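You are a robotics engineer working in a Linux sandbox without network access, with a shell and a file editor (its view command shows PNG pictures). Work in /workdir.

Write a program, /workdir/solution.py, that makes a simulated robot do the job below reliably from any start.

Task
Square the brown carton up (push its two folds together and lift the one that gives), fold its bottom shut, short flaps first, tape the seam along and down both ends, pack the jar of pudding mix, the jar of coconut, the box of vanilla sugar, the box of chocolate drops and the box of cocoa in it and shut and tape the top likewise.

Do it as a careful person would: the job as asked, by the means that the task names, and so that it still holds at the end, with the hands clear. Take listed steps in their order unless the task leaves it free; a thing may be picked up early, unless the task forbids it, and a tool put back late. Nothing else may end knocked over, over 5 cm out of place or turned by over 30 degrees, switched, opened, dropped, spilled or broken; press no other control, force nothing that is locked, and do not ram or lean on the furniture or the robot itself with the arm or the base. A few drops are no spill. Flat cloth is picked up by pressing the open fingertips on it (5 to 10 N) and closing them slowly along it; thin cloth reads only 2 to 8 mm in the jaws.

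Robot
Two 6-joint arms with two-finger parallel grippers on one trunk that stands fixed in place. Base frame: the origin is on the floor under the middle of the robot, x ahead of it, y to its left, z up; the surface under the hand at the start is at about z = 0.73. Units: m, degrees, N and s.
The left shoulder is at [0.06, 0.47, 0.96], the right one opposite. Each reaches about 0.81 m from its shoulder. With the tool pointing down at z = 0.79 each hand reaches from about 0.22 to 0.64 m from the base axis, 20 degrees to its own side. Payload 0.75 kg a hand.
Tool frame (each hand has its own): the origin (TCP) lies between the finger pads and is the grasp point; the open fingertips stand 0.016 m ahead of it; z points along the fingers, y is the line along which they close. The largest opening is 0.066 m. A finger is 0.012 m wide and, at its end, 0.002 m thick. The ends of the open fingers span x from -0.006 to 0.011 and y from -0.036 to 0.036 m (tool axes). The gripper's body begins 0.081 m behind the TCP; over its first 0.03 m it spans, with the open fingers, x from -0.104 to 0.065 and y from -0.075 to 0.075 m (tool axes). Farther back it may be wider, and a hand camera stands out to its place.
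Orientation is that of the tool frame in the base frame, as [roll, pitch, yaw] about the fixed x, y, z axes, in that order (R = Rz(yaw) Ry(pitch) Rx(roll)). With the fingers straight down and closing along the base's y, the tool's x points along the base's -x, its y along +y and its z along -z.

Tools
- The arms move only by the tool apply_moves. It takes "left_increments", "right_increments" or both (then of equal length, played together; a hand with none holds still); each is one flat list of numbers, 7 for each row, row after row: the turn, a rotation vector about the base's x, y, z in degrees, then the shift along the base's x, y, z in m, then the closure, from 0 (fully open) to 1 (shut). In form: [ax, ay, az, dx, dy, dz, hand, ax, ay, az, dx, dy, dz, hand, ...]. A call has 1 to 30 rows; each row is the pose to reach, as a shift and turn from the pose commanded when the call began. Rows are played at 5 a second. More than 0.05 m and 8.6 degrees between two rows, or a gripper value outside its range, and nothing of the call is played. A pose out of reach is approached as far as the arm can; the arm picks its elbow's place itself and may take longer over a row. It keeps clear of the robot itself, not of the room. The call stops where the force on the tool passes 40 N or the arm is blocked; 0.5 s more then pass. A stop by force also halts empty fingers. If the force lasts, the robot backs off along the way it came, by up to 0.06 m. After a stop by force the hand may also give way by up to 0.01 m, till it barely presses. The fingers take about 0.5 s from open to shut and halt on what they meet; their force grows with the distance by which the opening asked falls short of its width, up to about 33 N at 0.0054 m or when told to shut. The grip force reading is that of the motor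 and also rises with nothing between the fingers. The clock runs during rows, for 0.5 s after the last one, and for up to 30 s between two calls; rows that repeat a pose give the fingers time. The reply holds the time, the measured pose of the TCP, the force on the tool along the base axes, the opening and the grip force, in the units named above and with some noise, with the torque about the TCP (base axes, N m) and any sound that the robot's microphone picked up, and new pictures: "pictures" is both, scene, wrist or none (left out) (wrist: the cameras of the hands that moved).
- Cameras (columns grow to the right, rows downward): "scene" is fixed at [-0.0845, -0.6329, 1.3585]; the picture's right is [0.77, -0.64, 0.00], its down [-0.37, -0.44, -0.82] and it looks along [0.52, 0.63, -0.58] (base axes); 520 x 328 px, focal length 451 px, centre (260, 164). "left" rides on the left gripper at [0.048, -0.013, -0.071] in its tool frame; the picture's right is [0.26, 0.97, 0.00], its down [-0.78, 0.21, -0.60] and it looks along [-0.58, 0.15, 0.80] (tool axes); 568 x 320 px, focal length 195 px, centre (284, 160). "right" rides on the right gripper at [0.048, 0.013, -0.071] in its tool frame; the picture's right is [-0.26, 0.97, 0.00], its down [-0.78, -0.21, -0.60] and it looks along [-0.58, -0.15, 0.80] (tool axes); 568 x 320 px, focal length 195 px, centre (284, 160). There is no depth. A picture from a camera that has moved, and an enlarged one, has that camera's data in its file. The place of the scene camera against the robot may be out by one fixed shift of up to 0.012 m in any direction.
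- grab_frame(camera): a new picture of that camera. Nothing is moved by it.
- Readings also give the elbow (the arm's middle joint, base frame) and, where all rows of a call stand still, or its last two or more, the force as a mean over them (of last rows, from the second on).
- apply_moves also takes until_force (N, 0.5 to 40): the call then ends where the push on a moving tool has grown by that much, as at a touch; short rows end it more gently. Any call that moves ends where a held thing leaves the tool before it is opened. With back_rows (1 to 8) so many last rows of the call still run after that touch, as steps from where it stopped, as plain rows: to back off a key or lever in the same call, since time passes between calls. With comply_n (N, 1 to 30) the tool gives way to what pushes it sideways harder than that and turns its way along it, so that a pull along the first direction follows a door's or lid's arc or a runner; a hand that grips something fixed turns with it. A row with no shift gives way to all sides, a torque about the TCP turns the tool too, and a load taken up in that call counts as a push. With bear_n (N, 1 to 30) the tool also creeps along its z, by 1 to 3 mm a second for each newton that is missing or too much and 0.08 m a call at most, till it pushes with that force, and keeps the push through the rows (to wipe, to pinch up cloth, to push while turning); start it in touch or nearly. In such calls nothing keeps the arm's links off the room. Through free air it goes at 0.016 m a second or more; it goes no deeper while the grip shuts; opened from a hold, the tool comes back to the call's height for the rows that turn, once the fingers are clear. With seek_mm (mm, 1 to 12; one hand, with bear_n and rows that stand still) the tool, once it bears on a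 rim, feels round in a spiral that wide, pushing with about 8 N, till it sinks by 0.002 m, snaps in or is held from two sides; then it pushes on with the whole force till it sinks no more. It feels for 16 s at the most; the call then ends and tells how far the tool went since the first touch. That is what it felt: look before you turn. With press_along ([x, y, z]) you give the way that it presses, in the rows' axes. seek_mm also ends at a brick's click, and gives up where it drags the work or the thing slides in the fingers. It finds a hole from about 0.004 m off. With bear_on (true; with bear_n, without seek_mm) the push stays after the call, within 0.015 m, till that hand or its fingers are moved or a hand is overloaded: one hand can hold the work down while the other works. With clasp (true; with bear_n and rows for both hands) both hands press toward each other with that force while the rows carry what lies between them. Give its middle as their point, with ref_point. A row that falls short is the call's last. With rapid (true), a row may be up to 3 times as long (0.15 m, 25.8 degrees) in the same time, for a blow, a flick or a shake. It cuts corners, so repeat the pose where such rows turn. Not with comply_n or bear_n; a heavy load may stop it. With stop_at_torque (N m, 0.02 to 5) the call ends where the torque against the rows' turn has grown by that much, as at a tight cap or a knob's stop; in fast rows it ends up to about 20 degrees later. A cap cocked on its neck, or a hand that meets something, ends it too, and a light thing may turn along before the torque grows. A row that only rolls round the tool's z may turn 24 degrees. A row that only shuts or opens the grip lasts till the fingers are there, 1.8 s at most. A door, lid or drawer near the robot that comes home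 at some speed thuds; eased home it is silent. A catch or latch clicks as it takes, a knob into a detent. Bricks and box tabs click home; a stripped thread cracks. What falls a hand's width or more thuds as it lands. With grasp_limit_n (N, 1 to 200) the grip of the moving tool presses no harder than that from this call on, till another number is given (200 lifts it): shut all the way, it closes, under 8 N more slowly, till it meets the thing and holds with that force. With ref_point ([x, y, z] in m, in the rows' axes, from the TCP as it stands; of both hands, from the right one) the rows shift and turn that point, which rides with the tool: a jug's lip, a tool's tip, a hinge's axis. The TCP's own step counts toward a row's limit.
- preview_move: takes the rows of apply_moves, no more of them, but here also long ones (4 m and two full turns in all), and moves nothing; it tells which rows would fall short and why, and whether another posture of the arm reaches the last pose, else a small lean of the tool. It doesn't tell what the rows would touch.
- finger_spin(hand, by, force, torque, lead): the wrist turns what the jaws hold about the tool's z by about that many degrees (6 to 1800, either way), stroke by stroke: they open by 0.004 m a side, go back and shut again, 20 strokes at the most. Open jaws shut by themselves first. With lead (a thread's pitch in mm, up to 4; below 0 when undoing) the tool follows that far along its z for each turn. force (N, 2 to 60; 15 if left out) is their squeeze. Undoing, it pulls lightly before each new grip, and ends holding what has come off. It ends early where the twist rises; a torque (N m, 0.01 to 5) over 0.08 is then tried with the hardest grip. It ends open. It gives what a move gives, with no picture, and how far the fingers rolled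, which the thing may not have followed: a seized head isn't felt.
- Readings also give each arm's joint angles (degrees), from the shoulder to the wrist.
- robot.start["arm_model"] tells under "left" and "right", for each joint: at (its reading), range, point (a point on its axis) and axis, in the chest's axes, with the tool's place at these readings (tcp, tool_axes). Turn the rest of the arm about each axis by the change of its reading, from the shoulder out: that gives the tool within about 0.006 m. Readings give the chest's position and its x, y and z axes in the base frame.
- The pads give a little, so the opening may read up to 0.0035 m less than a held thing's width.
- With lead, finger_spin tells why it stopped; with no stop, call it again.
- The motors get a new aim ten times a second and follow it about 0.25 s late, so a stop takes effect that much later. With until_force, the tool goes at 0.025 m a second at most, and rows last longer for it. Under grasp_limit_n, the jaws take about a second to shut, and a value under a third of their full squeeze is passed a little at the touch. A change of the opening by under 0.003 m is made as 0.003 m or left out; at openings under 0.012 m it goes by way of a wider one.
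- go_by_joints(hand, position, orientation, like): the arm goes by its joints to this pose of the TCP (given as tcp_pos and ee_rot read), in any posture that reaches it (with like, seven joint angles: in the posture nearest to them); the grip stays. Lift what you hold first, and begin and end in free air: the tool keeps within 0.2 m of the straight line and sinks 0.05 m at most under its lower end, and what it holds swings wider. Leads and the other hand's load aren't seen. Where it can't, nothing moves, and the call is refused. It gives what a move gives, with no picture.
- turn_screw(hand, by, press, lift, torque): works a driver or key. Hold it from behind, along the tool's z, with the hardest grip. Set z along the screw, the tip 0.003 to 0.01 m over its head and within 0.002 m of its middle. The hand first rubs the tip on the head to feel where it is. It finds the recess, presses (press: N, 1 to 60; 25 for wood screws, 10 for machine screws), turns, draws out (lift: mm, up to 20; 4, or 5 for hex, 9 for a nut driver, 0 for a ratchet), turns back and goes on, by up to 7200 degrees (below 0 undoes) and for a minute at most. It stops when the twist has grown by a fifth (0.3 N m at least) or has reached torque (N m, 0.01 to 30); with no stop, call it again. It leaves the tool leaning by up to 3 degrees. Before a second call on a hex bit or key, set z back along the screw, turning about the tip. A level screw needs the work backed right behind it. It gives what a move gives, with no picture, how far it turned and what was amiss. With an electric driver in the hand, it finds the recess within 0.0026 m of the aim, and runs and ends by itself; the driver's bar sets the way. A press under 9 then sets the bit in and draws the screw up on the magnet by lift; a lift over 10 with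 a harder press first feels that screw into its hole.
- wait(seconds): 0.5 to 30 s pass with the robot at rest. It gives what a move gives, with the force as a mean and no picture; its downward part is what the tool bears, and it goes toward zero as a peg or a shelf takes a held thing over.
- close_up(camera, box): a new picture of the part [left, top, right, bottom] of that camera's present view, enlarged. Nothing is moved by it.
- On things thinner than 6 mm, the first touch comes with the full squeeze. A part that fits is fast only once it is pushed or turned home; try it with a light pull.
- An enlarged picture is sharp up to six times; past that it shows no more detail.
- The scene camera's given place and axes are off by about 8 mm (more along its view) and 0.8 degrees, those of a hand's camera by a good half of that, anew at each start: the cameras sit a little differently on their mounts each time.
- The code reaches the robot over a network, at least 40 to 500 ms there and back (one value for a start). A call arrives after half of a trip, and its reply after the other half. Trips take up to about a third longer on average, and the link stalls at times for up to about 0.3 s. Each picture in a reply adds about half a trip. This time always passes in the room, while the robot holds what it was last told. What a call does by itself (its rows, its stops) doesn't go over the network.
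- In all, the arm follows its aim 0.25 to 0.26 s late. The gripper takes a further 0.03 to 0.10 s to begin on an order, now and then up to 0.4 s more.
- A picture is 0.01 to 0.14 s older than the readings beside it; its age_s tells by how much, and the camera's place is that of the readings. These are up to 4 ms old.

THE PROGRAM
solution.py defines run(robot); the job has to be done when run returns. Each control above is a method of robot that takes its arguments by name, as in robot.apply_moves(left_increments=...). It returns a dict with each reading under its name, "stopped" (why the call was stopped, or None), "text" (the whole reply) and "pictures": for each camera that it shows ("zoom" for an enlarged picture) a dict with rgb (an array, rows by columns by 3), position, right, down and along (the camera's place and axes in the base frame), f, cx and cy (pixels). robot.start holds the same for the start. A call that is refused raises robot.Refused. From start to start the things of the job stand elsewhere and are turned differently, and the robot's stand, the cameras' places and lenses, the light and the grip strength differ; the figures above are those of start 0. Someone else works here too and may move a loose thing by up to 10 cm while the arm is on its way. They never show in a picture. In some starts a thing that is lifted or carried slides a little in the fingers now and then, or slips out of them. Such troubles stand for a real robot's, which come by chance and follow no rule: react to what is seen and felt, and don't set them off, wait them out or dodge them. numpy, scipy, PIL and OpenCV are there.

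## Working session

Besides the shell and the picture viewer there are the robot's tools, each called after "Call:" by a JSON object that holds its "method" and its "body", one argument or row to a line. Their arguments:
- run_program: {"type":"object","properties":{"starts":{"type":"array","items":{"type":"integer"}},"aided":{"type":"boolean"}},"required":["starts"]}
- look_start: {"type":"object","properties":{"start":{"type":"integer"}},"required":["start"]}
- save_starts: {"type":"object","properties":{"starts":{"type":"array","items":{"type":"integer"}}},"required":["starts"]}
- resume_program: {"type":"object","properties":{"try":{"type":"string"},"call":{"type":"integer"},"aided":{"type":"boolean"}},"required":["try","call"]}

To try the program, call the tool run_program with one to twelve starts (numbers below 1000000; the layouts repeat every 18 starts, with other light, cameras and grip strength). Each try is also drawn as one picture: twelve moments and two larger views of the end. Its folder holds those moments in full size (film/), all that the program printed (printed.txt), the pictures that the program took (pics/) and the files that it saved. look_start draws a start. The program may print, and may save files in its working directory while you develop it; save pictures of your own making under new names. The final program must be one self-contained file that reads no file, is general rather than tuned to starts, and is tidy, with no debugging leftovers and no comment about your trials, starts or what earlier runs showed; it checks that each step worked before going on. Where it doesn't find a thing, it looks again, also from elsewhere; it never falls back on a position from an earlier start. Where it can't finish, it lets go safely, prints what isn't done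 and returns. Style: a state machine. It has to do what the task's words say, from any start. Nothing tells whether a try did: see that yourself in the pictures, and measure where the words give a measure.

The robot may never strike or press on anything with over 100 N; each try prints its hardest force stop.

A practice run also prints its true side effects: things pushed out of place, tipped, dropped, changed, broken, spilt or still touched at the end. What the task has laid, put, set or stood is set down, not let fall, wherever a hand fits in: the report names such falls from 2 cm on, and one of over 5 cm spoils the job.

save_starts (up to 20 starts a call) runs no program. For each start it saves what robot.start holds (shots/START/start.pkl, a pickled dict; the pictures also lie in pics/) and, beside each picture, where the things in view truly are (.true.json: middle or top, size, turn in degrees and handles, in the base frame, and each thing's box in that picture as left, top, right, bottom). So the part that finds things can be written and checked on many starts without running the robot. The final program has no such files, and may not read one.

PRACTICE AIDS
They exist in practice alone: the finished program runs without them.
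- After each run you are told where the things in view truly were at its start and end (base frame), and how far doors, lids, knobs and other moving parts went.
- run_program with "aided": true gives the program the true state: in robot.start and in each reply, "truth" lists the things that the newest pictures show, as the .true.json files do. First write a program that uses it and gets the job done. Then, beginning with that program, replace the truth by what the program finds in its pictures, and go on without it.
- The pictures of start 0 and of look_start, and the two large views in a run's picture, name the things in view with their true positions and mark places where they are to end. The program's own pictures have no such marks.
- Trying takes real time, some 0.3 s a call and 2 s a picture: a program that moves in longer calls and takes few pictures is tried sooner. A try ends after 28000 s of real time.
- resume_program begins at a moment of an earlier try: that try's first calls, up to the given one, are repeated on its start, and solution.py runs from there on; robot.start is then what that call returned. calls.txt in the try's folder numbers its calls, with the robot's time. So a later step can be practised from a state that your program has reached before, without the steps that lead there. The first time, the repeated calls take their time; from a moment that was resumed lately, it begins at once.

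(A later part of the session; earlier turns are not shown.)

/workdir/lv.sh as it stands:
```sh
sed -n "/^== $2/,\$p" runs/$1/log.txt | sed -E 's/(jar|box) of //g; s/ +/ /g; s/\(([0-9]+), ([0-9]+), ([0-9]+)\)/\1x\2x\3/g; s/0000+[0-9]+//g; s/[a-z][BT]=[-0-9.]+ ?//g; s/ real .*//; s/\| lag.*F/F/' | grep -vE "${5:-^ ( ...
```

```bash
cd /workdir && sed -n 810,1062p src/d_job.py
```

```text
        self.take_gun()
        return 'hold_shut'

    def take_gun(self):
        if RIGHT not in self.holding:
            self.pick(self.gun, lambda: self.gun_grasps(self.gun.place, 12))

    def hold_shut(self):
        """The left fingertips press both long flaps down, and with them the carton."""
        rig, carton = self.rig, self.carton

        def astride(height, width, force=0):
            return {LEFT: tips(carton.at(0.04, 0, carton.hinge + height), tool(carton.yaw + 180, 40), width, -Z * force)}

        for height in (0.085, 0.125):
            rig.travel({**astride(0.08, OPEN), RIGHT: Roller(rig, carton, GUN_GRASP).goal(-0.15, height, 70)})
            self.check_hold(RIGHT)
            if self.gauge_gun():
                break
        rig.go(astride(0.048, OPEN), settle=1)
        rig.go(astride(0.028, 0.06, 3), astride(0.014, 0.04, 8), astride(0.002, 0.028, 16), step=0.006)
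        note('held')
        self.check_flat(LEFT, rig.tip(LEFT))
        return 'tape'

    def gauge_gun(self):
        """Sees with the left hand's camera how the tape gun has settled in the right hand."""
        views, (p, R) = self.sight.look(LEFT), self.rig.pose(RIGHT)

        def held(x):
            return Goal(GUN_GRASP.goal.p + [x[0], 0, x[1]], Ry(x[2]) @ GUN_GRASP.goal.R)

        def model(x):
            goal = held(x)
            return [([p + (part - goal.p) @ goal.R @ R.T for part in GUN_TAPE], views[0].pose)]

        found = max((fit(views, model, [0, 0, swing], [0.003, 0.005, 5], 'tape', [14, 9, 6, 4, 3]) for swing in (2, 9, -4)),
                    key=lambda found: found.quality)
        note('gauged', found.x[:2], found.x[2], found.quality * 100, look=False)
        seen = found.quality > 0.3
        self.holding[RIGHT] = self.gun, Grasp(RIGHT, held(found.x)) if seen else GUN_GRASP
        return seen

    def tape(self):
        """One strip: up the far wall, along the seam and down the near wall, where the blade cuts it."""
        rig, carton = self.rig, self.carton
        roller, t, end = Roller(rig, carton, self.holding[RIGHT][1]), carton.axes[:, 0], LENGTH / 2 + CARD + ROLLER_RADIUS

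        def aside(height, force=0):
            return {LEFT: tips(carton.at(0.02, -0.052, carton.hinge + height), tool(carton.yaw + 125, 34, -20), 0, -Z * force)}

        self.check_hold(RIGHT)
        roller.to(-end - 0.02, 0.02, 70)
        for force in (9, 12):
            roller.to(-end - 0.01, -0.055, 70)
            far = roller.lay((1, 0), -end, (-0.056, -0.038, -0.02, -0.002), 70, force)
            given = np.clip(roller.at()[0] + end - 0.006, 0, 0.04)
            if far > 1:
                break
        roller.to(-end - 0.006, 0, 70)
        roller.to(-end - 0.003, 0.026, 70)
        for landing in np.array([-0.1, -0.085]) + given:
            trim = roller.trim.copy()
            roller.to(landing, 0.022, 70)
            top = roller.lay((0, -1), ROLLER_RADIUS - 0.002, (landing, landing + 0.018), 70, 8)
            if roller.at()[0] > landing + 0.009:
                break
            roller.trim = trim
            roller.to(landing - 0.004, 0.028, 70)
        else:
            raise Trouble('the roller is caught at the edge')
        top += roller.lay((0, -1), ROLLER_RADIUS - 0.002, np.linspace(landing + 0.018, -0.025, 3)[1:], 70, 8)
        note('begun')
        rig.go(rig.by(LEFT, Z * 0.03), rig.by(LEFT, Z * 0.08 + t * 0.095 - carton.axes[:, 1] * 0.08), step=0.015)
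        carton.numbers[4:] = 88
        top += roller.lay((0, -1), ROLLER_RADIUS - 0.002, np.arange(-0.002, 0.11, 0.022), 65, 8)
        rig.travel(aside(0.04))
        rig.go(aside(0.01), aside(0.002, 16), step=0.008)
        roller.to(0.112, 0.024, 60)
        for beyond in (0.008, 0.022):
            roller.to(end + beyond + 0.004, 0.02, 30)
            roller.to(end + beyond, -0.008, 30)
            if roller.at()[2] < 0:
                break
        else:
            raise Trouble('the roller does not go down the near wall')
        near = roller.lay((-1, 0), end - 0.004, (-0.006, -0.024, -0.042, -0.06), 30, 8)
        roller.to(end - 0.004, -0.06, 52, (-8, 0))
        roller.to(end + 0.025, -0.05, 45)
        roller.to(end + 0.03, 0.08, 45)
        rig.go(rig.by(LEFT, Z * 0.06))
        note('taped', [far, top, near])
        if min(far, near) < 2 or top < 6:
            raise Trouble('the tape has not taken everywhere')
        self.strips += 1
        return 'stow_gun'

    def stow_gun(self):
        """Lays the tape gun back where it was: head first, as it hangs in the fingers."""
        rig = self.rig
        self.take_gun()
        grasp = first(self.gun_grasps(self.gun_home, 15), 'the tape gun cannot be put back')
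        down, droop = grasp.taking(self.gun_home, width=0), -0.19 * grasp.askew[2, 0]
        rig.travel({RIGHT: shifted(down, Z * (0.05 + droop))}, settle=1)
        self.check_hold(RIGHT)
        rig.go({RIGHT: shifted(down, Z * (0.01 + droop))}, step=0.015)
        rig.go({RIGHT: shifted(down, -Z * 0.003)}, step=0.006)
        self.gun.place = self.gun_home + Z * heading(grasp.askew[:, 0])
        rig.obstacles[self.gun.name] = self.gun.box()
        self.let_go(RIGHT, 0.05)
        rig.go({RIGHT: grasp.taking(self.gun_home, 0.07)}, step=0.02)
        return 'judge_tape'

    def judge_tape(self):
        """Goes on if a whole strip has been laid, and is seen to hold the flaps down."""
        carton = self.inspect()
        laid, self.strips = self.strips, 0
        note('share', carton.taped_share(self.views) * 100, look=False)
        if not laid or carton.taped_share(self.views) < 0.7 or min(carton.numbers[6:]) < 80:
            self.count('taping', 3)
            return 'fetch_gun'
        self.done.add('taping the ' + self.end())
        return 'tip_over' if self.end() == 'bottom' else 'finish'

    # ------------------------------------------------------------ turning the carton over

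    def tip_over(self):
        """A quarter turn, with the long walls clasped between the fingertips of both hands."""
        rig, carton = self.rig, self.carton
        start, end = carton.numbers[:3], np.array([max(0.41, self.packing_place[0]), -0.03, 175])

        def clasp(hand, part, gap=0., force=0, lift=0.012):
            x, y, yaw = start + (end - start) * part
            tilt, axes, out = 90 * part, Rz(yaw) @ Ry(-90 * part), Y * MIRROR[hand]
            middle = on_table(x, y) + Z * (0.1135 * sin(tilt) + 0.1255 * cos(tilt) + lift + 0.012 * sin(2 * tilt))
            R = axes @ Ry(swing) @ frame(-out * cos(lean) - X * sin(lean), Z * side)
            return tips(middle + axes @ out * (WIDTH / 2 + CARD + gap), R, OPEN, -axes @ out * force)

        paths = {}
        for hand in HANDS:
            plans = []
            for lean, swing, side in itertools.product((10, 20, 30, 40, 50), range(-120, 1, 15), (1, -1)):
                path = ([clasp(hand, 0, 0.028, 0, 0), clasp(hand, 0, 0.008, 0, 0), clasp(hand, 0, 0, 9, 0)]
                        + [clasp(hand, part, 0, 9) for part in np.linspace(0, 1, 10)]
                        + [clasp(hand, 1, 0, 9, -0.002), clasp(hand, 1, 0.008, 0, 0), clasp(hand, 1, 0.028, 0, 0.01)])
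                plans.append((hand, path, lean / 4 + abs(swing + 45) / 50))
            paths[hand] = rig.best(plans, ample=20)[1]
        keys = [dict(zip(HANDS, goals)) for goals in zip(*paths.values())]
        rig.travel(keys[0])
        rig.go(keys[1], settle=1)
        rig.go(keys[2], rows=4)
        note('clasped')
        self.turning_into(Carton('on its side', [*(end - [0, 0, 180]), 0, 0, 0, 0, 0]))
        rig.go(*keys[3:-3], step=0.012)
        note('turned')
        rig.go(*keys[-3:], step=0.006)
        note('released')
        return 'judge_rest'

    # ------------------------------------------------------------ packing

    def splay(self):
        """Bends both long flaps outward, each with one finger, to make room for the hand."""
        if self.shift(self.packing_place):
            return 'splay'
        rig, carton = self.rig, self.carton
        if max(carton.numbers[6:]) < -25:
            return 'pack'
        self.count('bending the flaps outward')

        def hook(hand, angle, force=0, back=0.):
            out = Y * MIRROR[hand]
            R = carton.axes @ Ry(lean) @ frame(-Z * cos(tilt) - out * sin(tilt), out * side)
            point = carton.on_flap(out, angle, 0.054, -0.002) + R[:, 1] * side * 0.025 - R[:, 2] * back
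            return tips(point, R, 0.05, carton.flap_axes(out, angle)[1] * force)

        paths = {}
        for hand in HANDS:
            plans, now = [], carton.angle(Y * MIRROR[hand])
            for lean, tilt, side in itertools.product((0, 15, 30, -15), (25, 35), (1, -1)):
                path = ([hook(hand, now + 27, 0, 0.05), hook(hand, now + 27)]
                        + [hook(hand, now + (-72 - now) * part, 8 * min(1, part * 3)) for part in np.linspace(0, 1, 10)]
                        + [hook(hand, -55), hook(hand, -20), hook(hand, -15, 0, 0.06)])
                plans.append((hand, path, abs(lean) / 5 + tilt / 5))
            paths[hand] = rig.best(plans, ample=20)[1]
        keys = [dict(zip(HANDS, goals)) for goals in zip(*paths.values())]
        rig.travel(keys[0], settle=1)
        rig.go(*keys[1:-3], step=0.01)
        note('bent')
        rig.wait(5)
        rig.go(*keys[-3:], step=0.012)
        carton.numbers[6:] = -38
        rig.obstacles['carton'] = carton.box()
        return 'splay'

    def pack(self):
        """Sets the next of the goods down in its place in the carton, while the right hand's camera looks on."""
        rig, carton = self.rig, self.carton
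        waiting = self.unpacked()
        if not waiting:
            return 'fold_shorts'
        thing = waiting[0]
        a, n, yaw, lean, tilt = SLOTS[thing.name]
        if thing.fall or not self.grasps(thing, LEFT, (lean,)):
            return 'retrieve'
        grasp = self.pick(thing, lambda: self.grasps(thing, LEFT, (lean,)))

        def over(height, width=0.):
            R = carton.axes @ Rz(yaw) @ Rx(tilt) @ Ry(lean) @ DOWN @ grasp.goal.R.T
            return {LEFT: grasp.holding(carton.at(a, n, 2 * CARD + height), R, width=width)}

        rig.travel(over(0.19), settle=1)
        self.check_hold(LEFT)
        if carton.measure(self.sight.look('scene', *HANDS)) < 0.4:
            raise Trouble('the carton cannot be made out')
        rig.go(over(0.19), over(0.075), settle=1)
        rig.go(over(0.003), step=0.012)
        note('lowered', rig.opening(LEFT))
        self.check_hold(LEFT)
        if rig.pose(LEFT)[0][2] > rig.arm[LEFT].p[2] + 0.012:
            raise Trouble(f'the {thing.name} does not go down')
        rig.go(over(-0.002), step=0.005)
        thing.place = np.r_[carton.at(a, n, 0)[:2], heading(rig.arm[LEFT].R @ grasp.goal.R.T @ X)]
        self.done.add('packing the ' + thing.name)
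        self.let_go(LEFT, min(OPEN, thing.waist + 0.013))
        rig.go(over(0.06, None), over(0.17, None))
        packed(self, thing)
        return 'pack'

    def unpacked(self):
        return [thing for thing in self.goods if 'packing the ' + thing.name not in self.done]

    def retrieve(self):
        """Stands the next of the goods where it is easy to take; one that cannot be got out of the carton stays in it."""
        rig, waiting = self.rig, self.unpacked()
        thing = waiting[0]
        self.count(f'getting at the {thing.name}')
        near = [other for other in waiting if norm(other.place[:2] - thing.place[:2]) < (0.01 if thing.in_carton else 0.12)]
        parts = {**dict(enumerate(self.inspect().sides())),
                 **{other.name: other.box() for other in self.goods if other not in waiting}}
        del rig.obstacles['carton']
        rig.obstacles.update(parts)
        try:
            if not self.move_aside(near):
                if thing.in_carton:
                    del rig.obstacles[thing.name]
                    self.done.add('packing the ' + thing.name)
                else:
                    self.draw_nearer(thing)
        finally:
            rig.obstacles = {name: box for name, box in rig.obstacles.items() if name not in parts}
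            rig.obstacles['carton'] = self.carton.box()
        return 'pack'
```

```bash
cd /workdir && sh lv.sh 088_start28 pack 60 | cut -c1-170; cat runs/088_start28/printed.txt | tail -30 | cut -c1-200
```

```text
== pack call 466 t 904
 sees #469 pudding mix True q 0.93/1 moved [1. 1. 0.] err [-6. 4.] 0.0 tilt 0
DROPPED pudding mix
pack: the pudding mix has slipped from the fingers
== recover call 479 t 928
 finds #493 pudding mix 54x54x66 0.00 [ 0.185 -0.074] 0; 54x54x73 0.91 [ 0.397 -0.046] 62; 66x54x61 0.46 [ 0.414 -0.078] 505 | true [0.395, -0.049, 0.77] 74.0 0
== pack call 494 t 946
== retrieve call 495 t 948
 measured #499 upright q 0.77/1 [0.364 0.025] [139. -1. 5. -1. -43. -47.] err [1.5 0.2 0.2] w=88.6
 sees #502 pudding mix True q 0.96/1 moved [-1. 3. 0.] err [0. 6.] 0.0 tilt 0
== pack call 513 t 981
 sees #516 pudding mix True q 1.00/1 moved [ 3. -0. 0.] err [-6. 5.] 0.0 tilt 0
 measured #526 upright q 0.80/1 [0.363 0.024] [140. -1. 5. 2. -44. -47.] err [ 0.9 -0.9 1.3] w=88.6
 lowered #529 52.1 | w=88.6 at [ 0.362 0.025 138.896 0.076] F 6 2
 packed (-0.075, 0.032, 143, -28, 0) | mix [-76. 31. 40.] 36 tilt 0 [ 0.359 0.023 138.011 0.093]
== pack call 535 t 1016
 sees #537 coconut True q 1.00/1 moved [-0. 1. 0.] err [-2. 2.] 0.0 tilt 0
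DROPPED coconut
pack: the coconut has slipped from the fingers
== recover call 548 t 1044
 finds #556 coconut 54x54x66 0.70 [0.53 0.369] -0; 66x54x54 -0.08 [0.438 0.093] -7 | true [0.361, 0.017, 0.761] -55.0 90
== pack call 557 t 1059
 sees #559 coconut False q 0.44/4 moved [0. 0. 0.] err [169. 352.] 0.0 tilt 90
 finds #570 coconut 54x54x66 0.18 [0.347 0.399] 0; 66x54x61 0.45 [ 0.315 -0.015] 40 | true [0.361, 0.017, 0.761] -55.0 90
pack: the coconut cannot be grasped
== recover call 571 t 1084
== pack call 574 t 1087
== retrieve call 575 t 1088
 measured #579 upright q 0.76/1 [0.365 0.029] [138. -1. 6. -1. -42. -47.] err [ 1.8 -0.3 0.2] w=88.6
 sees #583 coconut False q 0.44/24 moved [0. 0. 0.] err [-46. -32.] 0.0 tilt 90
 finds #594 coconut 54x54x66 0.00 [0.192 0.11 ] 0; 54x54x73 0.00 [ 0.315 -0.015] 40; 66x54x61 0.49 [ 0.316 -0.016] 36 | true [0.361, 0.017, 0.761] -55.0 90
 sees #596 coconut True q 0.43/24 moved [ 1. 2. -1.] err [-44. -31.] 0.0 tilt 90
retrieve: the coconut is not in the fingers
== recover call 602 t 1133
== pack call 609 t 1144
== retrieve call 610 t 1145
 measured #614 upright q 0.77/1 [0.364 0.029] [138. -1. 9. -1. -42. -47.] err [ 1.5 -0.1 0.3] w=88.6
 sees #617 coconut False q 0.47/24 moved [0. 0. 0.] err [-42. -35.] 0.0 tilt 90
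 finds #628 coconut 54x54x66 0.00 [ 0.254 -0.001] 0; 54x54x73 0.00 [ 0.317 -0.014] 36; 66x54x61 0.42 [ 0.418 -0.08 ] 150 | true [0.359, 0.021, 0.76] -60.0 90
retrieve: the coconut is not to be seen
== recover call 629 t 1176
== pack call 633 t 1182
== retrieve call 634 t 1183
 measured #638 upright q 0.77/1 [0.365 0.029] [138. -1. 9. -1. -42. -48.] err [ 1.8 -0.3 0.3] w=88.6
 sees #641 coconut False q 0.47/24 moved [0. 0. 0.] err [-42. -35.] 0.0 tilt 90
 finds #652 coconut 54x54x66 0.00 [0.194 0.107] 0; 54x54x73 0.00 [ 0.317 -0.014] 36; 66x54x61 0.42 [ 0.316 -0.009] 39 | true [0.359, 0.021, 0.76] -60.0 90
retrieve: the coconut is not to be seen
== recover call 653 t 1214
== pack call 657 t 1220
== retrieve call 658 t 1221
 measured #662 upright q 0.78/1 [0.364 0.029] [138. -1. 9. -1. -42. -48.] err [ 1.6 -0.1 0.2] w=88.6
 sees #666 coconut False q 0.50/24 moved [0. 0. 0.] err [-42. -35.] 0.0 tilt 90
 finds #677 coconut 54x54x66 0.00 [0.194 0.107] 0; 54x54x73 0.00 [ 0.317 -0.014] 36; 66x54x61 0.47 [ 0.316 -0.009] 39 | true [0.359, 0.021, 0.76] -60.0 90
 sees #680 coconut True q 0.42/24 moved [ 57. -91. -4.] err [-25. -51.] 0.0 tilt 0
retrieve: the coconut cannot be grasped
== recover call 681 t 1258
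== pack call 685 t 1263
== retrieve call 686 t 1265
 measured #690 upright q 0.77/1 [0.364 0.029] [138. -1. 10. -1. -42. -48.] err [ 1.6 -0.2 0.4] w=88.6
 sees #694 coconut False q 0.00/12 moved [0. 0. 0.] err [-25. -51.] 0.0 tilt 0
```

View /workdir/runs/088_start28/film.png

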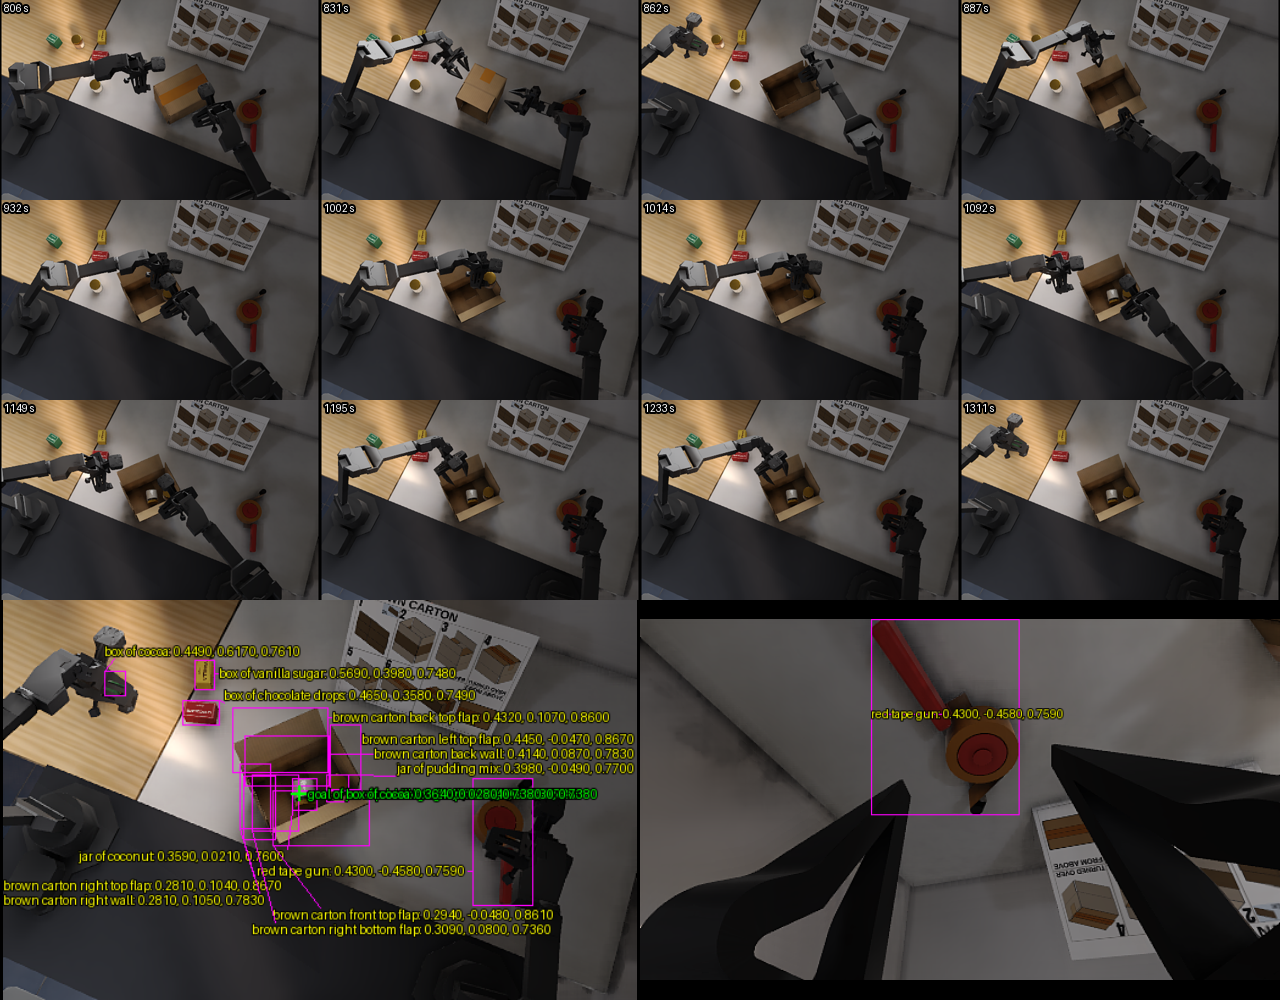

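```bash
cd /workdir && cat t66.py; ls runs/088_start28/*.pkl; python t66.py runs/088_start28/f556.pkl runs/088_start28/f570.pkl runs/088_start28/f594.pkl 2>&1 | head
```

```text
import pickle,sys,numpy as np,cv2
from solution import *
from PIL import Image
rows=[]
for f in sys.argv[1:]:
    views,thing,t,carton,goods_=pickle.load(open(f,'rb')); row=[]
    for v in (views+views[-1:]*4)[:4]:
        at=v.project(np.array(t['centre']))[0]; r=28 if v.camera=='scene' else 45
        row.append(cv2.resize(cv2.getRectSubPix(v.rgb,(2*r,2*r),tuple(map(float,at))),(200,200),interpolation=cv2.INTER_CUBIC))
    rows.append(np.hstack(row))
Image.fromarray(np.vstack([np.hstack(rows[i:i+2]) for i in range(0,len(rows),2)])).save('m.png')
runs/088_start28/f493.pkl
runs/088_start28/f556.pkl
runs/088_start28/f570.pkl
runs/088_start28/f594.pkl
runs/088_start28/f628.pkl
runs/088_start28/f652.pkl
runs/088_start28/f677.pkl
runs/088_start28/m431.pkl
runs/088_start28/m449.pkl
runs/088_start28/m454.pkl
runs/088_start28/m465.pkl
runs/088_start28/m499.pkl
runs/088_start28/m526.pkl
runs/088_start28/m579.pkl
runs/088_start28/m614.pkl
runs/088_start28/m638.pkl
runs/088_start28/m662.pkl
runs/088_start28/m690.pkl
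runs/088_start28/s559.pkl
runs/088_start28/s583.pkl
runs/088_start28/s596.pkl
runs/088_start28/s617.pkl
runs/088_start28/s641.pkl
runs/088_start28/s666.pkl
runs/088_start28/s680.pkl
runs/088_start28/s694.pkl
Traceback (most recent call last):
  File "/workdir/t66.py", line 11, in <module>
    Image.fromarray(np.vstack([np.hstack(rows[i:i+2]) for i in range(0,len(rows),2)])).save('m.png')
                    ~~~~~~~~~^^^^^^^^^^^^^^^^^^^^^^^^^^^^^^^^^^^^^^^^^^^^^^^^^^^^^^^^
ValueError: all the input array dimensions except for the concatenation axis must match exactly, but along dimension 1, the array at index 0 has size 1600 and the array at index 1 has size 800
```

```bash
cd /workdir && sed -n 1,470p src/c_vis.py
```

```text
# ---------------------------------------------------------------- seeing

LENS = {LEFT: np.array([0.048, -0.013, -0.071]), RIGHT: np.array([0.048, 0.013, -0.071])}
LENS_AXES = {LEFT: np.array([[.2567, .9665, 0], [-.7748, .206, -.5977], [-.5778, .153, .8017]]),
             RIGHT: np.array([[-.2567, .9665, 0], [-.7748, -.206, -.5977], [-.5778, -.153, .8017]])}
WRIST_FOCAL, WRIST_PICTURE = 195., (568, 320)
# How far joint zeros, a camera's place and its turn may be out.
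HAND_SPREAD = np.array([1, 0.5, 0.5, 2.5, 2, 2] + [0.004] * 3 + [0.45] * 3)
SCENE_SPREAD = np.array([0.012] * 3 + [0.8] * 3)
# The outlines of the fingers, shut and open, in the left hand's picture.
FINGER_OUTLINES = [([(290, 113), (190, 140), (110, 115), (20, 230), (20, 330), (290, 330)],
                    [(234, 95), (130, 92), (0, 85), (-50, 230), (-50, 330), (145, 330)]),
                   ([(284, 113), (385, 175), (440, 175), (540, 230), (540, 330), (284, 330)],
                    [(335, 128), (480, 185), (540, 200), (620, 230), (620, 330), (350, 330)])]
STAND_EDGE = np.array([[0.135, y, 0.8, 0.03] for y in np.arange(-0.7, 0.7, 0.04)])
# The range of hue, and the least strength, of each colour.
COLOURS = {'brown': (30, 70, 0.26), 'yellow': (66, 105, 0.26), 'red': (-35, 27, 0.2), 'green': (105, 200, 0.12),
           'warm': (-30, 75, 0.26), 'pudding': (25, 50, 0.22), 'tape': (45, 85, 0.75)}
CELL = 0.004
GOOD_FIT = 0.55


def soft(value, low, high, width):
    return np.clip(np.minimum(value - low, high - value) / width + 0.5, 0, 1)


def sample(image, at):
    return map_coordinates(image, [at[..., 1], at[..., 0]], order=1, mode='nearest')


def finger_mask(hand, opening):
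    mask = np.zeros(WRIST_PICTURE[::-1], np.uint8)
    for shut, wide in FINGER_OUTLINES:
        outline = np.array(shut) + np.subtract(wide, shut) * opening / OPEN
        if hand == RIGHT:
            outline[:, 0] = WRIST_PICTURE[0] - outline[:, 0]
        cv2.fillPoly(mask, [outline.astype(np.int32)], 1)
    return cv2.dilate(mask, np.ones((7, 7), np.uint8))


def lens_pose(hand, q, errors):
    """Place and axes of a hand's camera, from the read joint angles and the hand's errors."""
    arm = links(hand, q + errors[:6])
    return arm.p + arm.R @ (LENS[hand] + errors[6:9]), LENS_AXES[hand] @ (arm.R @ turn(errors[9:])).T


def project(points, pose, focal=WRIST_FOCAL, centre=np.divide(WRIST_PICTURE, 2)):
    local = (points - pose[0]) @ pose[1].T
    return local[..., :2] / np.maximum(local[..., 2:], 1e-3) * focal + centre - 0.5, local[..., 2]


def gaze(hand, target, azimuth, dip, distance, roll=0):
    """The goal from which a hand's camera sees the target just over its open fingertips."""
    ray = tool(azimuth, dip, roll)
    R = ray @ Ry(22)
    return Goal(target - ray[:, 2] * distance - R @ LENS[hand], R, OPEN)


class View:
    """A picture, with the robot's own parts masked out."""
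    weight, spacing, inset = 1, 6, 0.5

    def __init__(self, camera, picture, rig, errors):
        self.camera, self.rgb = camera, picture['rgb']
        self.focal, self.centre = picture['f'], np.array([picture['cx'], picture['cy']])
        self.given = np.array(picture['position']), np.array([picture[k] for k in ('right', 'down', 'along')])
        self.blind = np.zeros(self.rgb.shape[:2], np.uint8)
        self.scores = {}
        balls = [STAND_EDGE] + [rig.arm[hand].balls(rig.joints(hand), laden=False) for hand in HANDS if hand != camera]
        if camera in HANDS:
            self.q, self.opening = rig.arm[camera].read_joints(rig.reading), rig.opening(camera)
            self.blind = finger_mask(camera, self.opening)
            balls.append(moved(rig.arm[camera].load, *rig.pose(camera)))
        self.pose = self.corrected(errors)
        balls = np.vstack(balls)
        for at, depth, radius in zip(*self.project(balls[:, :3]), balls[:, 3]):
            if depth > 0.03 and np.abs(at).max() < 2000:
                cv2.circle(self.blind, at.astype(int).tolist(), int(1.3 * radius * self.focal / depth) + 3, 1, -1)

    def corrected(self, errors):
        p, axes = self.given
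        if self.camera not in HANDS:
            return p + errors[:3], turn(errors[3:]) @ axes
        read, true = lens_pose(self.camera, self.q, np.zeros(12)), lens_pose(self.camera, self.q, errors)
        return true[0] + p - read[0], axes @ np.linalg.solve(read[1], true[1])

    def project(self, points, pose=None):
        return project(points, pose or self.pose, self.focal, self.centre)

    @cached_property
    def colours(self):
        """Hue, strength of colour and brightness of each pixel, freed of the light's cast."""
        light = cv2.GaussianBlur(self.rgb.astype(np.float32), (0, 0), 0.7) + 4
        ratios, bright = -np.diff(np.log(light), axis=2), light.max(2)
        grey = (np.abs(ratios).max(2) < 0.2) & (bright > 70) & (bright < 245) & (self.blind == 0)
        if grey.sum() > 500:
            ratios -= np.median(ratios[grey], axis=0)
        hue = wrap(np.degrees(np.arctan2(ratios[..., 1], ratios[..., 0])) - 80) + 80
        return hue, np.hypot(ratios[..., 0], ratios[..., 1]), bright

    def score(self, colour):
        """How much each pixel is of that colour, from 0 to 1."""
        if colour not in self.scores:
            hue, strength, bright = self.colours
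            if colour == 'bare':
                rough = cv2.morphologyEx(np.log(bright), cv2.MORPH_GRADIENT, np.ones((3, 3), np.uint8))
                plain = np.maximum(soft(strength, -1, 0.25, 0.1), soft(hue, 35, 72, 6) * soft(strength, 0, 0.9, 0.1))
                self.scores[colour] = plain * soft(rough, -1, 0.3, 0.1) * (bright > 45)
            else:
                low, high, least = COLOURS[colour]
                score = soft(hue, low, high, 10) * soft(strength, least, 9, least / 2)
                gaps = np.ones((5, 5) if colour in ('yellow', 'red', 'green') else (1, 1), np.uint8)
                self.scores[colour] = cv2.morphologyEx(score, cv2.MORPH_CLOSE, gaps)
        return self.scores[colour]

    def shows(self, colour, points):
        """The score of a colour at points; not a number where they are out of sight."""
        pixels, depth = self.project(points)
        inside = ((pixels > 1) & (pixels < np.subtract(self.blind.shape[::-1], 2))).all(-1) & (depth > 0.03)
        return np.where(inside & (sample(self.blind, pixels) == 0), sample(self.score(colour), pixels), np.nan)


class FingerView(View):
    """A hand's open fingertips, dark against the mean of many pictures, seen in its tool frame."""
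    weight, spacing, inset = 3, 3, 0

    def __init__(self, views):
        self.camera, self.focal, self.centre = views[0].camera, views[0].focal, views[0].centre
        grey = np.mean([view.rgb.mean(2) for view in views], axis=0)
        dark, light = np.percentile(grey[100:200, 150:420], 20), np.median(grey[90:170, 250:320])
        self.dark = np.clip((light - grey) / (light - dark) * 1.6 - 0.4, 0, 1)
        self.blind = np.ones_like(views[0].blind)
        self.blind[70:200, 150:420] = 0
        inner = np.mean([view.opening for view in views]) / 2 + 0.0005
        sections = (0.016, 0.005, 0.0003), (-0.024, 0.0129, 0.0185)
        self.parts = [np.array([[0.0031 + x, side * (inner + y), z] for z, half, thick in sections
                                for x in (-half, half) for y in (0, thick)]) for side in (-1, 1)]

    def corrected(self, errors):
        return LENS[self.camera] + errors[6:9], LENS_AXES[self.camera] @ turn(errors[9:]).T

    def score(self, colour):
        return self.dark


class Edges(NamedTuple):
    """Points of a model's outline, each between two of its corners, and where a picture shows them."""
    first: np.ndarray
    second: np.ndarray
    share: np.ndarray
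    outward: np.ndarray
    found: np.ndarray
    sought: int

    def misses(self, view, pose, corners):
        points = corners[self.first] * (1 - self.share) + corners[self.second] * self.share
        return ((view.project(points, pose)[0] - self.found) * self.outward).sum(1)


def find_edges(view, pose, parts, colour, reach):
    """Seeks the outline of convex parts in a picture, up to `reach` pixels to either side."""
    size, corners = np.array(view.blind.shape[::-1]), np.vstack(parts)
    pixels, depth = view.project(corners, pose)
    covered, rows, begin = np.zeros_like(view.blind), [np.zeros((0, 5))], 0
    for part in parts:
        own = np.arange(begin, begin + len(part))
        begin += len(part)
        if depth[own].min() < 0.02:
            continue
        hull = own[cv2.convexHull(pixels[own].astype(np.float32), returnPoints=False).ravel()]
        cv2.fillConvexPoly(covered, np.round(pixels[hull] * 16).astype(np.int32), 1, shift=4)
        for a, b in zip(hull, np.roll(hull, -1)):
            side = pixels[b] - pixels[a]
            count = int(min(norm(side), 600) / view.spacing + 0.8)
            if count:
                outward = unit([side[1], -side[0]])
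                outward *= np.sign(outward @ (pixels[a] - pixels[own].mean(0)))
                rows.append(np.c_[np.tile([a, b, *outward], (count, 1)), (np.arange(count) + 0.5) / count])
    rows = np.vstack(rows)
    a, b, outward, share = rows[:, 0].astype(int), rows[:, 1].astype(int), rows[:, 2:4], rows[:, 4:]
    at = view.project(corners[a] * (1 - share) + corners[b] * share, pose)[0]
    keep = (((at > 2) & (at < size - 3)).all(1) & (sample(view.blind, at) == 0)
            & (sample(covered, at + outward * 2) == 0) & (sample(covered, at + outward * 5) == 0))
    a, b, outward, share, at = a[keep], b[keep], outward[keep], share[keep], at[keep]
    offsets = np.arange(-reach - 4, reach + 4.1)
    lines = at[:, None] + outward[:, None] * offsets[:, None]
    sums = np.cumsum(sample(view.score(colour), lines), axis=1)
    drop = (sums[:, 3:-5] - sums[:, :-8] - sums[:, 7:-1] + sums[:, 4:-4]) / 3
    hidden = (sample(view.blind, lines) > 0) | ((lines < 1) | (lines > size - 2)).any(2)
    drop[hidden[:, 4:-4] | hidden[:, 1:-7] | hidden[:, 7:-1]] = 0
    best = np.argmax(drop * (1 - 0.3 * (offsets[4:-4] / reach) ** 2), axis=1)
    keep, offset = drop[np.arange(len(best)), best] > 0.4, offsets[4:-4][best]
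    lines = at[:, None] + outward[:, None] * (offset[:, None] + np.arange(-2.5, 2.6))[..., None]
    slope = np.maximum(-np.diff(sample(view.score(colour), lines), axis=1), 0) + 1e-6
    found = at + outward * (offset + slope @ np.arange(-2, 2.1) / slope.sum(1) + view.inset)[:, None]
    return Edges(a[keep], b[keep], share[keep], outward[keep], found[keep], len(at))


class Fit(NamedTuple):
    x: np.ndarray
    quality: float     # the share of the visible outline that the pictures bear out
    doubt: np.ndarray  # the standard error of each number


def fit(views, model, x, spread, colour, reaches):
    """Fits the numbers x, known to within `spread`; model(x) gives parts and camera pose for each view."""
    x, spread = np.array(x, float), np.array(spread, float)
    guess, quality, normal = x.copy(), 0., np.eye(len(x))
    for reach in reaches:
        edges = [find_edges(view, pose, parts, colour, reach) for view, (parts, pose) in zip(views, model(x))]

        def misses(x):
            return np.concatenate([edge.misses(view, pose, np.vstack(parts))
                                   for view, edge, (parts, pose) in zip(views, edges, model(x))])

        miss = misses(x)
        if len(miss) < 8:
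            return Fit(x, 0., spread)
        slopes = np.array([(misses(x + nudge) - miss) * 100 for nudge in np.diag(spread) / 100]).T
        trust = np.concatenate([np.full(len(edge.first), view.weight) for view, edge in zip(views, edges)])
        change, scale = np.zeros(len(x)), max(0.8, reach / 6)
        for _ in range(6):
            weights = trust / (scale ** 2 + (miss + slopes @ change) ** 2) / 9
            normal = slopes.T @ (slopes * weights[:, None]) + np.eye(len(x))
            change = np.linalg.solve(normal, -slopes.T @ (weights * miss) - (x - guess) / spread)
        x = x + change * spread
        quality = (np.abs(miss + slopes @ change) < 1.8).sum() / sum(edge.sought for edge in edges)
    return Fit(x, quality, np.sqrt(np.diag(np.linalg.inv(normal))) * spread)


def placed(parts, x, y, yaw):
    return [on_table(x, y) + part @ Rz(yaw).T for part in parts]


def fit_shape(views, shape, x, spread, colour, reaches):
    """Fits x, y, yaw and whatever else shape() takes."""
    def model(x):
        parts = placed(shape(*x[3:]), *x[:3])
        return [(parts, view.pose) for view in views]
    return fit(views, model, x, spread, colour, reaches)


class Chart:
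    """How much of a colour the views show, on average, in each cell of a level plane."""

    def __init__(self, views, colour, height, area):
        self.corner = np.array([area[0], area[2]])
        self.xy = np.stack(np.meshgrid(np.arange(*area[:2], CELL), np.arange(*area[2:], CELL)), axis=2)
        points = np.dstack([self.xy, np.full(self.xy.shape[:2], TABLE + height)])
        total, self.seen = 0, 0
        for view in views:
            pixels, depth = view.project(points)
            pixels = np.clip(pixels, -9, 2000).astype(np.float32)
            weight = cv2.remap(1 - view.blind, pixels, None, cv2.INTER_NEAREST) * (depth > 0.03) / (np.abs(depth) + 0.2)
            total = total + weight * cv2.remap(view.score(colour).astype(np.float32), pixels, None, cv2.INTER_LINEAR)
            self.seen = self.seen + weight
        self.share = (total / np.maximum(self.seen, 1e-6)).astype(np.float32)

    def matches(self, parts, yaws, count=1):
        """The places (x, y, yaw, contrast) where the parts' footprint stands out best from its rim."""
        half = int(np.linalg.norm(np.vstack(parts)[:, :2], axis=1).max() / CELL) + 5
        contrast = []
        for yaw in yaws:
            inside = np.zeros((len(parts), 2 * half + 1, 2 * half + 1), np.uint8)
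            for mask, part in zip(inside, placed(parts, 0, 0, yaw)):
                outline = cv2.convexHull(np.round((part[:, :2] / CELL + half) * 16).astype(np.int32))
                cv2.fillConvexPoly(mask, outline, 1, shift=4)
            rim = cv2.dilate(inside.max(0), np.ones((7, 7), np.uint8)) - inside.max(0)
            kernel = np.mean([mask / mask.sum() for mask in inside], axis=0) - 0.6 * rim / rim.sum()
            contrast.append(cv2.filter2D(self.share, -1, kernel, borderType=cv2.BORDER_CONSTANT))
        best, which, places = np.max(contrast, axis=0), np.argmax(contrast, axis=0), []
        for _ in range(count):
            cell = np.unravel_index(best.argmax(), best.shape)
            places.append(np.array([*self.xy[cell], yaws[which[cell]], best[cell]]))
            best[np.linalg.norm(self.xy - self.xy[cell], axis=2) < 0.04] = -1
        return places

    def around(self, x, y, radius):
        return self.share[np.linalg.norm(self.xy - [x, y], axis=2) < radius]


class Sight:
    """The cameras, and the errors of their mounts and of the arms' joint zeros."""

    def __init__(self, rig):
        self.rig = rig
        self.errors = {LEFT: np.zeros(12), RIGHT: np.zeros(12), 'scene': np.zeros(6)}

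    def look(self, *cameras):
        return [View(camera, self.rig.call('grab_frame', camera=camera)['pictures'][camera], self.rig,
                     self.errors[camera]) for camera in cameras]

    def telling_goals(self, hand, outline, count):
        """Goals whose pictures of an outline on the table together tell most about a hand's errors."""
        dice, mask, middle, options = np.random.default_rng(1), finger_mask(hand, OPEN), outline.mean(0), []
        spread = np.r_[HAND_SPREAD, 0.01, 0.01, 1]

        def picture(q, x):
            points = middle + (outline - middle) @ Rz(x[14]).T + [x[12], x[13], 0]
            return project(points, lens_pose(hand, q, x[:12]))[0]

        for _ in range(3000):
            goal = gaze(hand, middle + np.r_[dice.uniform(-0.07, 0.07, 2), 0],
                        heading(middle - SHOULDER[hand]) + dice.uniform(-60, 60), dice.uniform(25, 80),
                        dice.uniform(0.2, 0.42), dice.uniform(-110, 110))
            q = joints_for(hand, goal.p, goal.R)
            if not easy(q) or self.rig.room(hand, q) < 0.03:
                continue
            pixels = picture(q, np.zeros(15))
            seen = ((pixels > 4) & (pixels < np.subtract(WRIST_PICTURE, 4))).all(1) & (sample(mask, pixels) == 0)
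            if seen.mean() > 0.55:
                slopes = np.array([(picture(q, nudge) - pixels)[seen].ravel() * 50 for nudge in np.diag(spread) / 100])
                options.append((slopes @ slopes.T, q, goal))
            if len(options) == 120:
                break
        known, chosen = np.eye(15), []
        for _ in range(min(count, len(options))):
            chosen.append(options.pop(np.argmax([np.linalg.slogdet(known + gain)[1] for gain, _, _ in options])))
            known += chosen[-1][0]
        start = self.rig.arm[hand].q
        tour = min(itertools.permutations(chosen), key=lambda tour: np.abs(
            np.diff([start] + [q for _, q, _ in tour], axis=0)).max(1, initial=0).sum())
        return [goal for _, _, goal in tour]

    def calibrate(self, views, parts, place):
        """Finds the errors together with the place (x, y, yaw) of a known brown shape."""
        fingers = [FingerView([view for view in views if view.camera == hand]) for hand in HANDS]

        def errors(x):
            return {LEFT: x[3:15], RIGHT: x[15:27], 'scene': x[27:]}

        def model(x):
            shape = placed(parts, *x[:3])
            return [(getattr(view, 'parts', shape), view.corrected(errors(x)[view.camera])) for view in views + fingers]

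        found = fit(views + fingers, model, np.r_[place[:3], np.zeros(30)],
                    np.r_[0.04, 0.04, 6, HAND_SPREAD, HAND_SPREAD, SCENE_SPREAD], 'brown', [30, 20, 14, 9, 6, 4, 3])
        if found.quality < 0.6:
            raise Trouble('the pictures of the carton do not agree')
        self.errors = errors(found.x)
        for hand in HANDS:
            self.rig.arm[hand].rezero(self.errors[hand][:6])
        for view in views:
            view.pose = view.corrected(self.errors[view.camera])
        return found.x[:3]


# ---------------------------------------------------------------- the things

CARD, FLAP, LENGTH, WIDTH = 0.0035, 0.075, 0.22, 0.15
LEAFLET_LEAN = 32


def lying_carton(opened=2.):
    """The carton on its front wall, opened by an angle: x runs along its folds, y to the left."""
    rising, facing = Z * sin(opened) - Y * cos(opened), Y * sin(opened) + Z * cos(opened)
    corner = Z * CARD - Y * LENGTH / 2 - X * 0.1255
    walls = [(corner, Y * LENGTH, -Z, 0), (corner + rising * WIDTH, Y * LENGTH, Z, 0),
             (corner + Y * LENGTH, rising * WIDTH, facing, CARD), (corner, rising * WIDTH, -facing, CARD)]
    return [slab(origin + X * inset, X * (0.251 - 2 * inset), across, outward * CARD)
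            for origin, across, outward, inset in walls]


class Fall(NamedTuple):
    """How a thing lies after a fall: the turn and shift from how it should stand, and the height of the floor."""
    upright: 'Thing'
    spin: np.ndarray
    shift: np.ndarray
    floor: float


@dataclass(eq=False)
class Thing:
    """Something on the table, found by the colour of the parts that mark it."""
    name: str
    colour: str
    size: tuple
    marks: list
    level: float
    yaws: range
    waist: float = None       # its width where it is held
    balls: np.ndarray = None  # its shape, to keep clear when it is carried
    place: np.ndarray = None
    fall: Fall = None

    def __post_init__(self):
        length, width, height = self.size
        if self.balls is None:
            self.waist = width
            self.balls = np.array([[x * (length / 2 - 0.018), y * (width / 2 - 0.018), z, 0.02]
                                   for x in (-1, 1) for y in (-1, 1) for z in (0.02, height - 0.02)])

    @property
    def turns(self):
        """Whether its yaw matters."""
        return len(self.yaws) > 1

    @property
    def toppled(self):
        return bool(self.fall and self.fall.spin[2, 2] < 0.5)

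    @property
    def in_carton(self):
        return bool(self.fall and self.fall.floor)

    def box(self):
        return standing_box(*self.place, self.size[0] / 2, self.size[1] / 2, self.size[2])

    def become(self, other, place=None):
        vars(self).update(vars(other), place=place)

    def landings(self, floor):
        """The ways in which it may lie on a floor of that height, upright first; a long box may stay on its side."""
        upright = replace(self.fall.upright if self.fall else self)
        (length, width, height), ways = upright.size, [(upright, np.eye(3)), (upright, Ry(90))]
        if upright.turns:
            ways.append((upright, Ry(90) @ Rz(90)) if length < 0.06 else
                        (packet(self.name, self.colour, length, height, width), np.eye(3)))
        return [thing.lying(spin, floor) for thing, spin in ways]

    def lying(self, spin, floor):
        size = np.abs(spin @ self.size)
        shift = Z * (floor + size[2] / 2) - spin[:, 2] * self.size[2] / 2
        way = replace(self, size=(size + Z * floor).tolist(), marks=[mark @ spin.T + shift for mark in self.marks], waist=size[1],
                      level=floor + self.level, balls=moved(self.balls, shift, spin), fall=Fall(self, spin, shift, floor))
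        if way.toppled:
            way.level = floor + size[2] * (0.8 if self.turns else 0.5)
            way.yaws = range(0, 360 if not self.turns else 90 if abs(size[0] - size[1]) < 0.008 else 180, 10)
        return way if floor or way.toppled else self

    def fit(self, views, place):
        """The best fit near a place; if it is poor, other yaws are tried."""
        best = None
        for more in (0, 90, 30, -30, 60, -60) if self.yaws[-1] > 90 else (0, 10, -10) if self.turns else (0,):
            found = fit_shape(views, lambda: self.marks, np.add(place, [0, 0, more]), [0.01, 0.01, 12], self.colour,
                              [14, 9, 6, 4, 3])
            best = found if best is None or found.quality > best.quality else best
            if best.quality > 0.85:
                break
        if self.toppled and not self.fall.upright.turns:
            best = best._replace(x=self.behind_lid(views, best.x))
        return best

    def behind_lid(self, views, place):
        """Of the two ways in which a jar can lie by its lid, the one that leaves the barer table uncovered."""
        lid, axis = self.marks[0][:, 0].mean(), self.level
        ridge = np.array([[x, 0.026 * sin(a), axis + 0.026 * cos(a)] for x in np.arange(-0.02, 0.022, 0.003) for a in (-40, 0, 40)])

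        def bareness(place):
            scores = np.concatenate([view.shows('bare', placed([ridge], *place)[0]) for view in views])
            return np.nansum(scores) / max(1, np.isfinite(scores).sum())

        return min(place, place + Rz(place[2]) @ [2 * lid, 0, 180], key=bareness)

    def candidates(self, views, area, count=1):
        """Fitted places, the likeliest first."""
        fits, level = [], [mark for mark in self.marks if mark[:, 2].min() < self.level]
        for *place, contrast in Chart(views, self.colour, self.level, area).matches(level, self.yaws, count):
            if contrast > 0.15 or not fits:
                found = self.fit(views, place)
                fits.append(found._replace(quality=found.quality * min(1, contrast / 0.4)))
        return sorted(fits, key=lambda found: -found.quality)


def jar(name):
    return Thing(name, 'yellow', (0.054, 0.054, 0.066), [drum(0, 0, 0.0259, 0.057, 0.066)], 0.062, range(1))


def brownness(jar, views):
    """How much of a jar's side the views show in the brown of pudding mix."""
```

```bash
cd /workdir && sed -n 470,614p src/c_vis.py; python t66.py runs/088_start28/f556.pkl runs/088_start28/f570.pkl runs/088_start28/f594.pkl runs/088_start28/f628.pkl 2>&1 | head
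```

```text
    """How much of a jar's side the views show in the brown of pudding mix."""
    total, count, foot = 0., 1., on_table(*jar.place[:2])
    for view in views:
        toward = view.pose[0] - foot
        side = np.array([foot + Rz(heading(toward) + angle) @ [0.024, 0, z]
                         for angle in range(-60, 61, 10) for z in np.arange(0.006, 0.046, 0.003)])
        scores, weight = view.shows('pudding', side), max(0, norm(unit(toward)[:2]) - 0.4) / (toward @ toward)
        total, count = total + weight * np.nansum(scores), count + weight * np.isfinite(scores).sum()
    return total / count


def packet(name, colour, length, width, height):
    shape = block([-length / 2, -width / 2, 0], [length / 2, width / 2, height])
    return Thing(name, colour, (length, width, height), [shape], height * 0.8, range(0, 180, 10))


def goods():
    """In the order of packing."""
    return [jar('jar of pudding mix'), jar('jar of coconut'), packet('box of vanilla sugar', 'yellow', 0.07, 0.04, 0.036),
            packet('box of chocolate drops', 'red', 0.08, 0.045, 0.038), packet('box of cocoa', 'green', 0.052, 0.045, 0.062)]


def tape_gun():
    """Lying on its side; x runs from the handle to the head."""
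    handle = block([-0.1535, -0.0286, 0.015], [-0.025, -0.0066, 0.043])
    balls = ([[x, -0.0176, 0.029, 0.016] for x in np.linspace(-0.14, -0.03, 6)]
             + [[0.033 + 0.03 * cos(a), 0.01 + 0.03 * sin(a), 0.029, 0.028] for a in range(0, 360, 45)]
             + [[x, y, z, 0.014] for x, y in ((0.141, -0.05), (0.125, -0.03), (0.1, -0.025)) for z in (0.015, 0.043)])
    return Thing('tape gun', 'warm', (0.31, 0.13, 0.055), [handle, drum(0.033, 0.01, 0.053, 0.005, 0.053)],
                 0.04, range(-180, 180, 6), 0.022, np.array(balls))


def leaflet():
    """Leaning back from its foot, and marked by its three darkest pictures."""
    pictures = ([(0.194, 0.235), (0.111, 0.201), (0.111, 0.145), (0.194, 0.183)],
                [(-0.004, 0.085), (-0.039, 0.106), (-0.094, 0.085), (-0.091, 0.053), (-0.059, 0.033), (-0.006, 0.057)],
                [(-0.105, 0.097), (-0.195, 0.097), (-0.195, 0.035), (-0.105, 0.035)])
    marks = [np.array([[0, y, z] for y, z in outline]) @ Ry(LEAFLET_LEAN).T for outline in pictures]
    return Thing('leaflet', 'brown', (0.19, 0.42, 0.265), marks, 0.057, range(-40, 41, 5))


def around(place, radius):
    return place[0] - radius, place[0] + radius, place[1] - radius, place[1] + radius


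def standing_carton(wall_top, shear=0., short_a=0., short_b=0., long_a=0., long_b=0.):
    """The carton on one end, x along its seam; flaps 'a' are at +x and +y, 'b' opposite."""
    along, across = X * (LENGTH / 2 + CARD), (Y + X * np.radians(shear)) * (WIDTH / 2 + CARD)
    parts = [slab(-along - across, 2 * along, 2 * across, Z * wall_top)]
    for out, half, hinge, height, angle in ((X, across, along, -CARD, short_a), (-X, across, -along, -CARD, short_b),
                                            (Y, along, across, 0, long_a), (-Y, along, -across, 0, long_b)):
        half = half - unit(half) * (CARD + 0.002)
        parts.append(slab(hinge - out * CARD - half + Z * (wall_top + height), 2 * half,
                          (Z * cos(angle) - out * sin(angle)) * FLAP, (out * cos(angle) + Z * sin(angle)) * CARD))
    return parts


class Carton:
    """What is known of the carton: how it rests, and the numbers of its shape and place."""
    HINGE = {'bottom up': 0.176, 'upright': 0.103}
    SPREAD = {'lying': [10], 'bottom up': [3, 6, 6, 8, 8], 'on its side': [3, 1, 1, 1, 1], 'upright': [3, 6, 6, 8, 8]}

    def __init__(self, rest, numbers):
        self.rest, self.numbers = rest, np.array(numbers, float)

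    @property
    def origin(self):
        return on_table(*self.numbers[:2])

    @property
    def yaw(self):
        return self.numbers[2]

    @property
    def axes(self):
        return Rz(self.yaw)

    @property
    def hinge(self):
        """The height of the upper long flaps' creases."""
        return self.HINGE[self.rest]

    def at(self, x, y, z):
        return self.origin + self.axes @ [x, y, z]

    def angle(self, out):
        """How far the upper flap on the side `out` is folded."""
        return self.numbers[4 + np.argmax(np.array([X, -X, Y, -Y]) @ out)]

    def flap_axes(self, out, angle):
        """For the upper flap on the side `out`, folded by an angle: the way to its edge, and its outer normal."""
        out = self.axes @ out
        return Z * cos(angle) - out * sin(angle), out * cos(angle) + Z * sin(angle)

    def on_flap(self, out, angle, reach, over=0.):
        """The point of that flap `reach` from the middle of its crease, and `over` its middle plane."""
        crease = self.at(out[0] * (LENGTH + CARD) / 2, out[1] * (WIDTH + CARD) / 2, self.hinge - abs(out[0]) * CARD)
        return crease + np.dot([reach, over], self.flap_axes(out, angle))

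    def shape(self, *numbers):
        if self.rest == 'on its side':
            return [(part - Z * 0.0525) @ Ry(90) + Z * 0.1135 for part in standing_carton(self.HINGE['upright'], *numbers)]
        return lying_carton(*numbers) if self.rest == 'lying' else standing_carton(self.hinge, *numbers)

    def corners(self):
        return np.vstack(self.shape(*self.numbers[3:]))

    def box(self):
        low, high = self.corners().min(0), self.corners().max(0)
        return Box(self.at(*(low + high) / 2), self.axes, (high - low) / 2)

    def sides(self):
        """The walls and upper flaps of the standing carton, each as an obstacle."""
        return [Box(self.on_flap(out, angle, half, 0.002), np.column_stack([self.axes @ Rz(90) @ out, *self.flap_axes(out, angle)]),
                    np.array([np.abs(out) @ [WIDTH, LENGTH, 0] / 2, half, 0]))
                for out in (X, -X, Y, -Y) for angle, half in ((self.angle(out), FLAP / 2), (180, self.hinge / 2))]

    def holds(self, place):
        """Whether a thing at that place would be in the carton, or in its wall."""
        x, y, _ = (on_table(*place[:2]) - self.origin) @ self.axes
        return self.rest == 'upright' and abs(x) < LENGTH / 2 + 0.015 and abs(y) < WIDTH / 2 + 0.015

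    def measure(self, views):
        """Fits the numbers to pictures, searching more widely if need be, and tells how well they fit."""
        spread = np.r_[0.015, 0.015, 5, self.SPREAD[self.rest]]
        found = fit_shape(views, self.shape, self.numbers, spread, 'brown', [20, 12, 7, 4, 3])
        if found.quality < 0.68:
            level = min(self.box().half[2], 0.08)
            places = Chart(views, 'brown', level, around(self.numbers, 0.36)).matches(
                [self.corners()], self.yaw + np.arange(-60, 61, 6), 3)
            for *place, _ in places:
                again = fit_shape(views, self.shape, np.r_[place, self.numbers[3:]], spread * 2, 'brown',
                                  [30, 20, 12, 7, 4, 3])
                found = again if again.quality > found.quality + 0.04 else found
        if max(found.doubt[:2]) > 0.003:
            return 0.
        if found.quality > GOOD_FIT:
            self.numbers = found.x
        return found.quality

    def taped_share(self, views):
        """The share of the seam on which the views show tape to both sides."""
        seam = np.array([[self.at(x, y, self.hinge + CARD) for y in (-0.008, 0.008)] for x in np.linspace(-0.095, 0.095, 20)])
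        scores = np.fmax.reduce([view.shows('tape', seam) for view in views]).min(1)
        return (scores > 0.5).sum() / max(1, np.isfinite(scores).sum())
```

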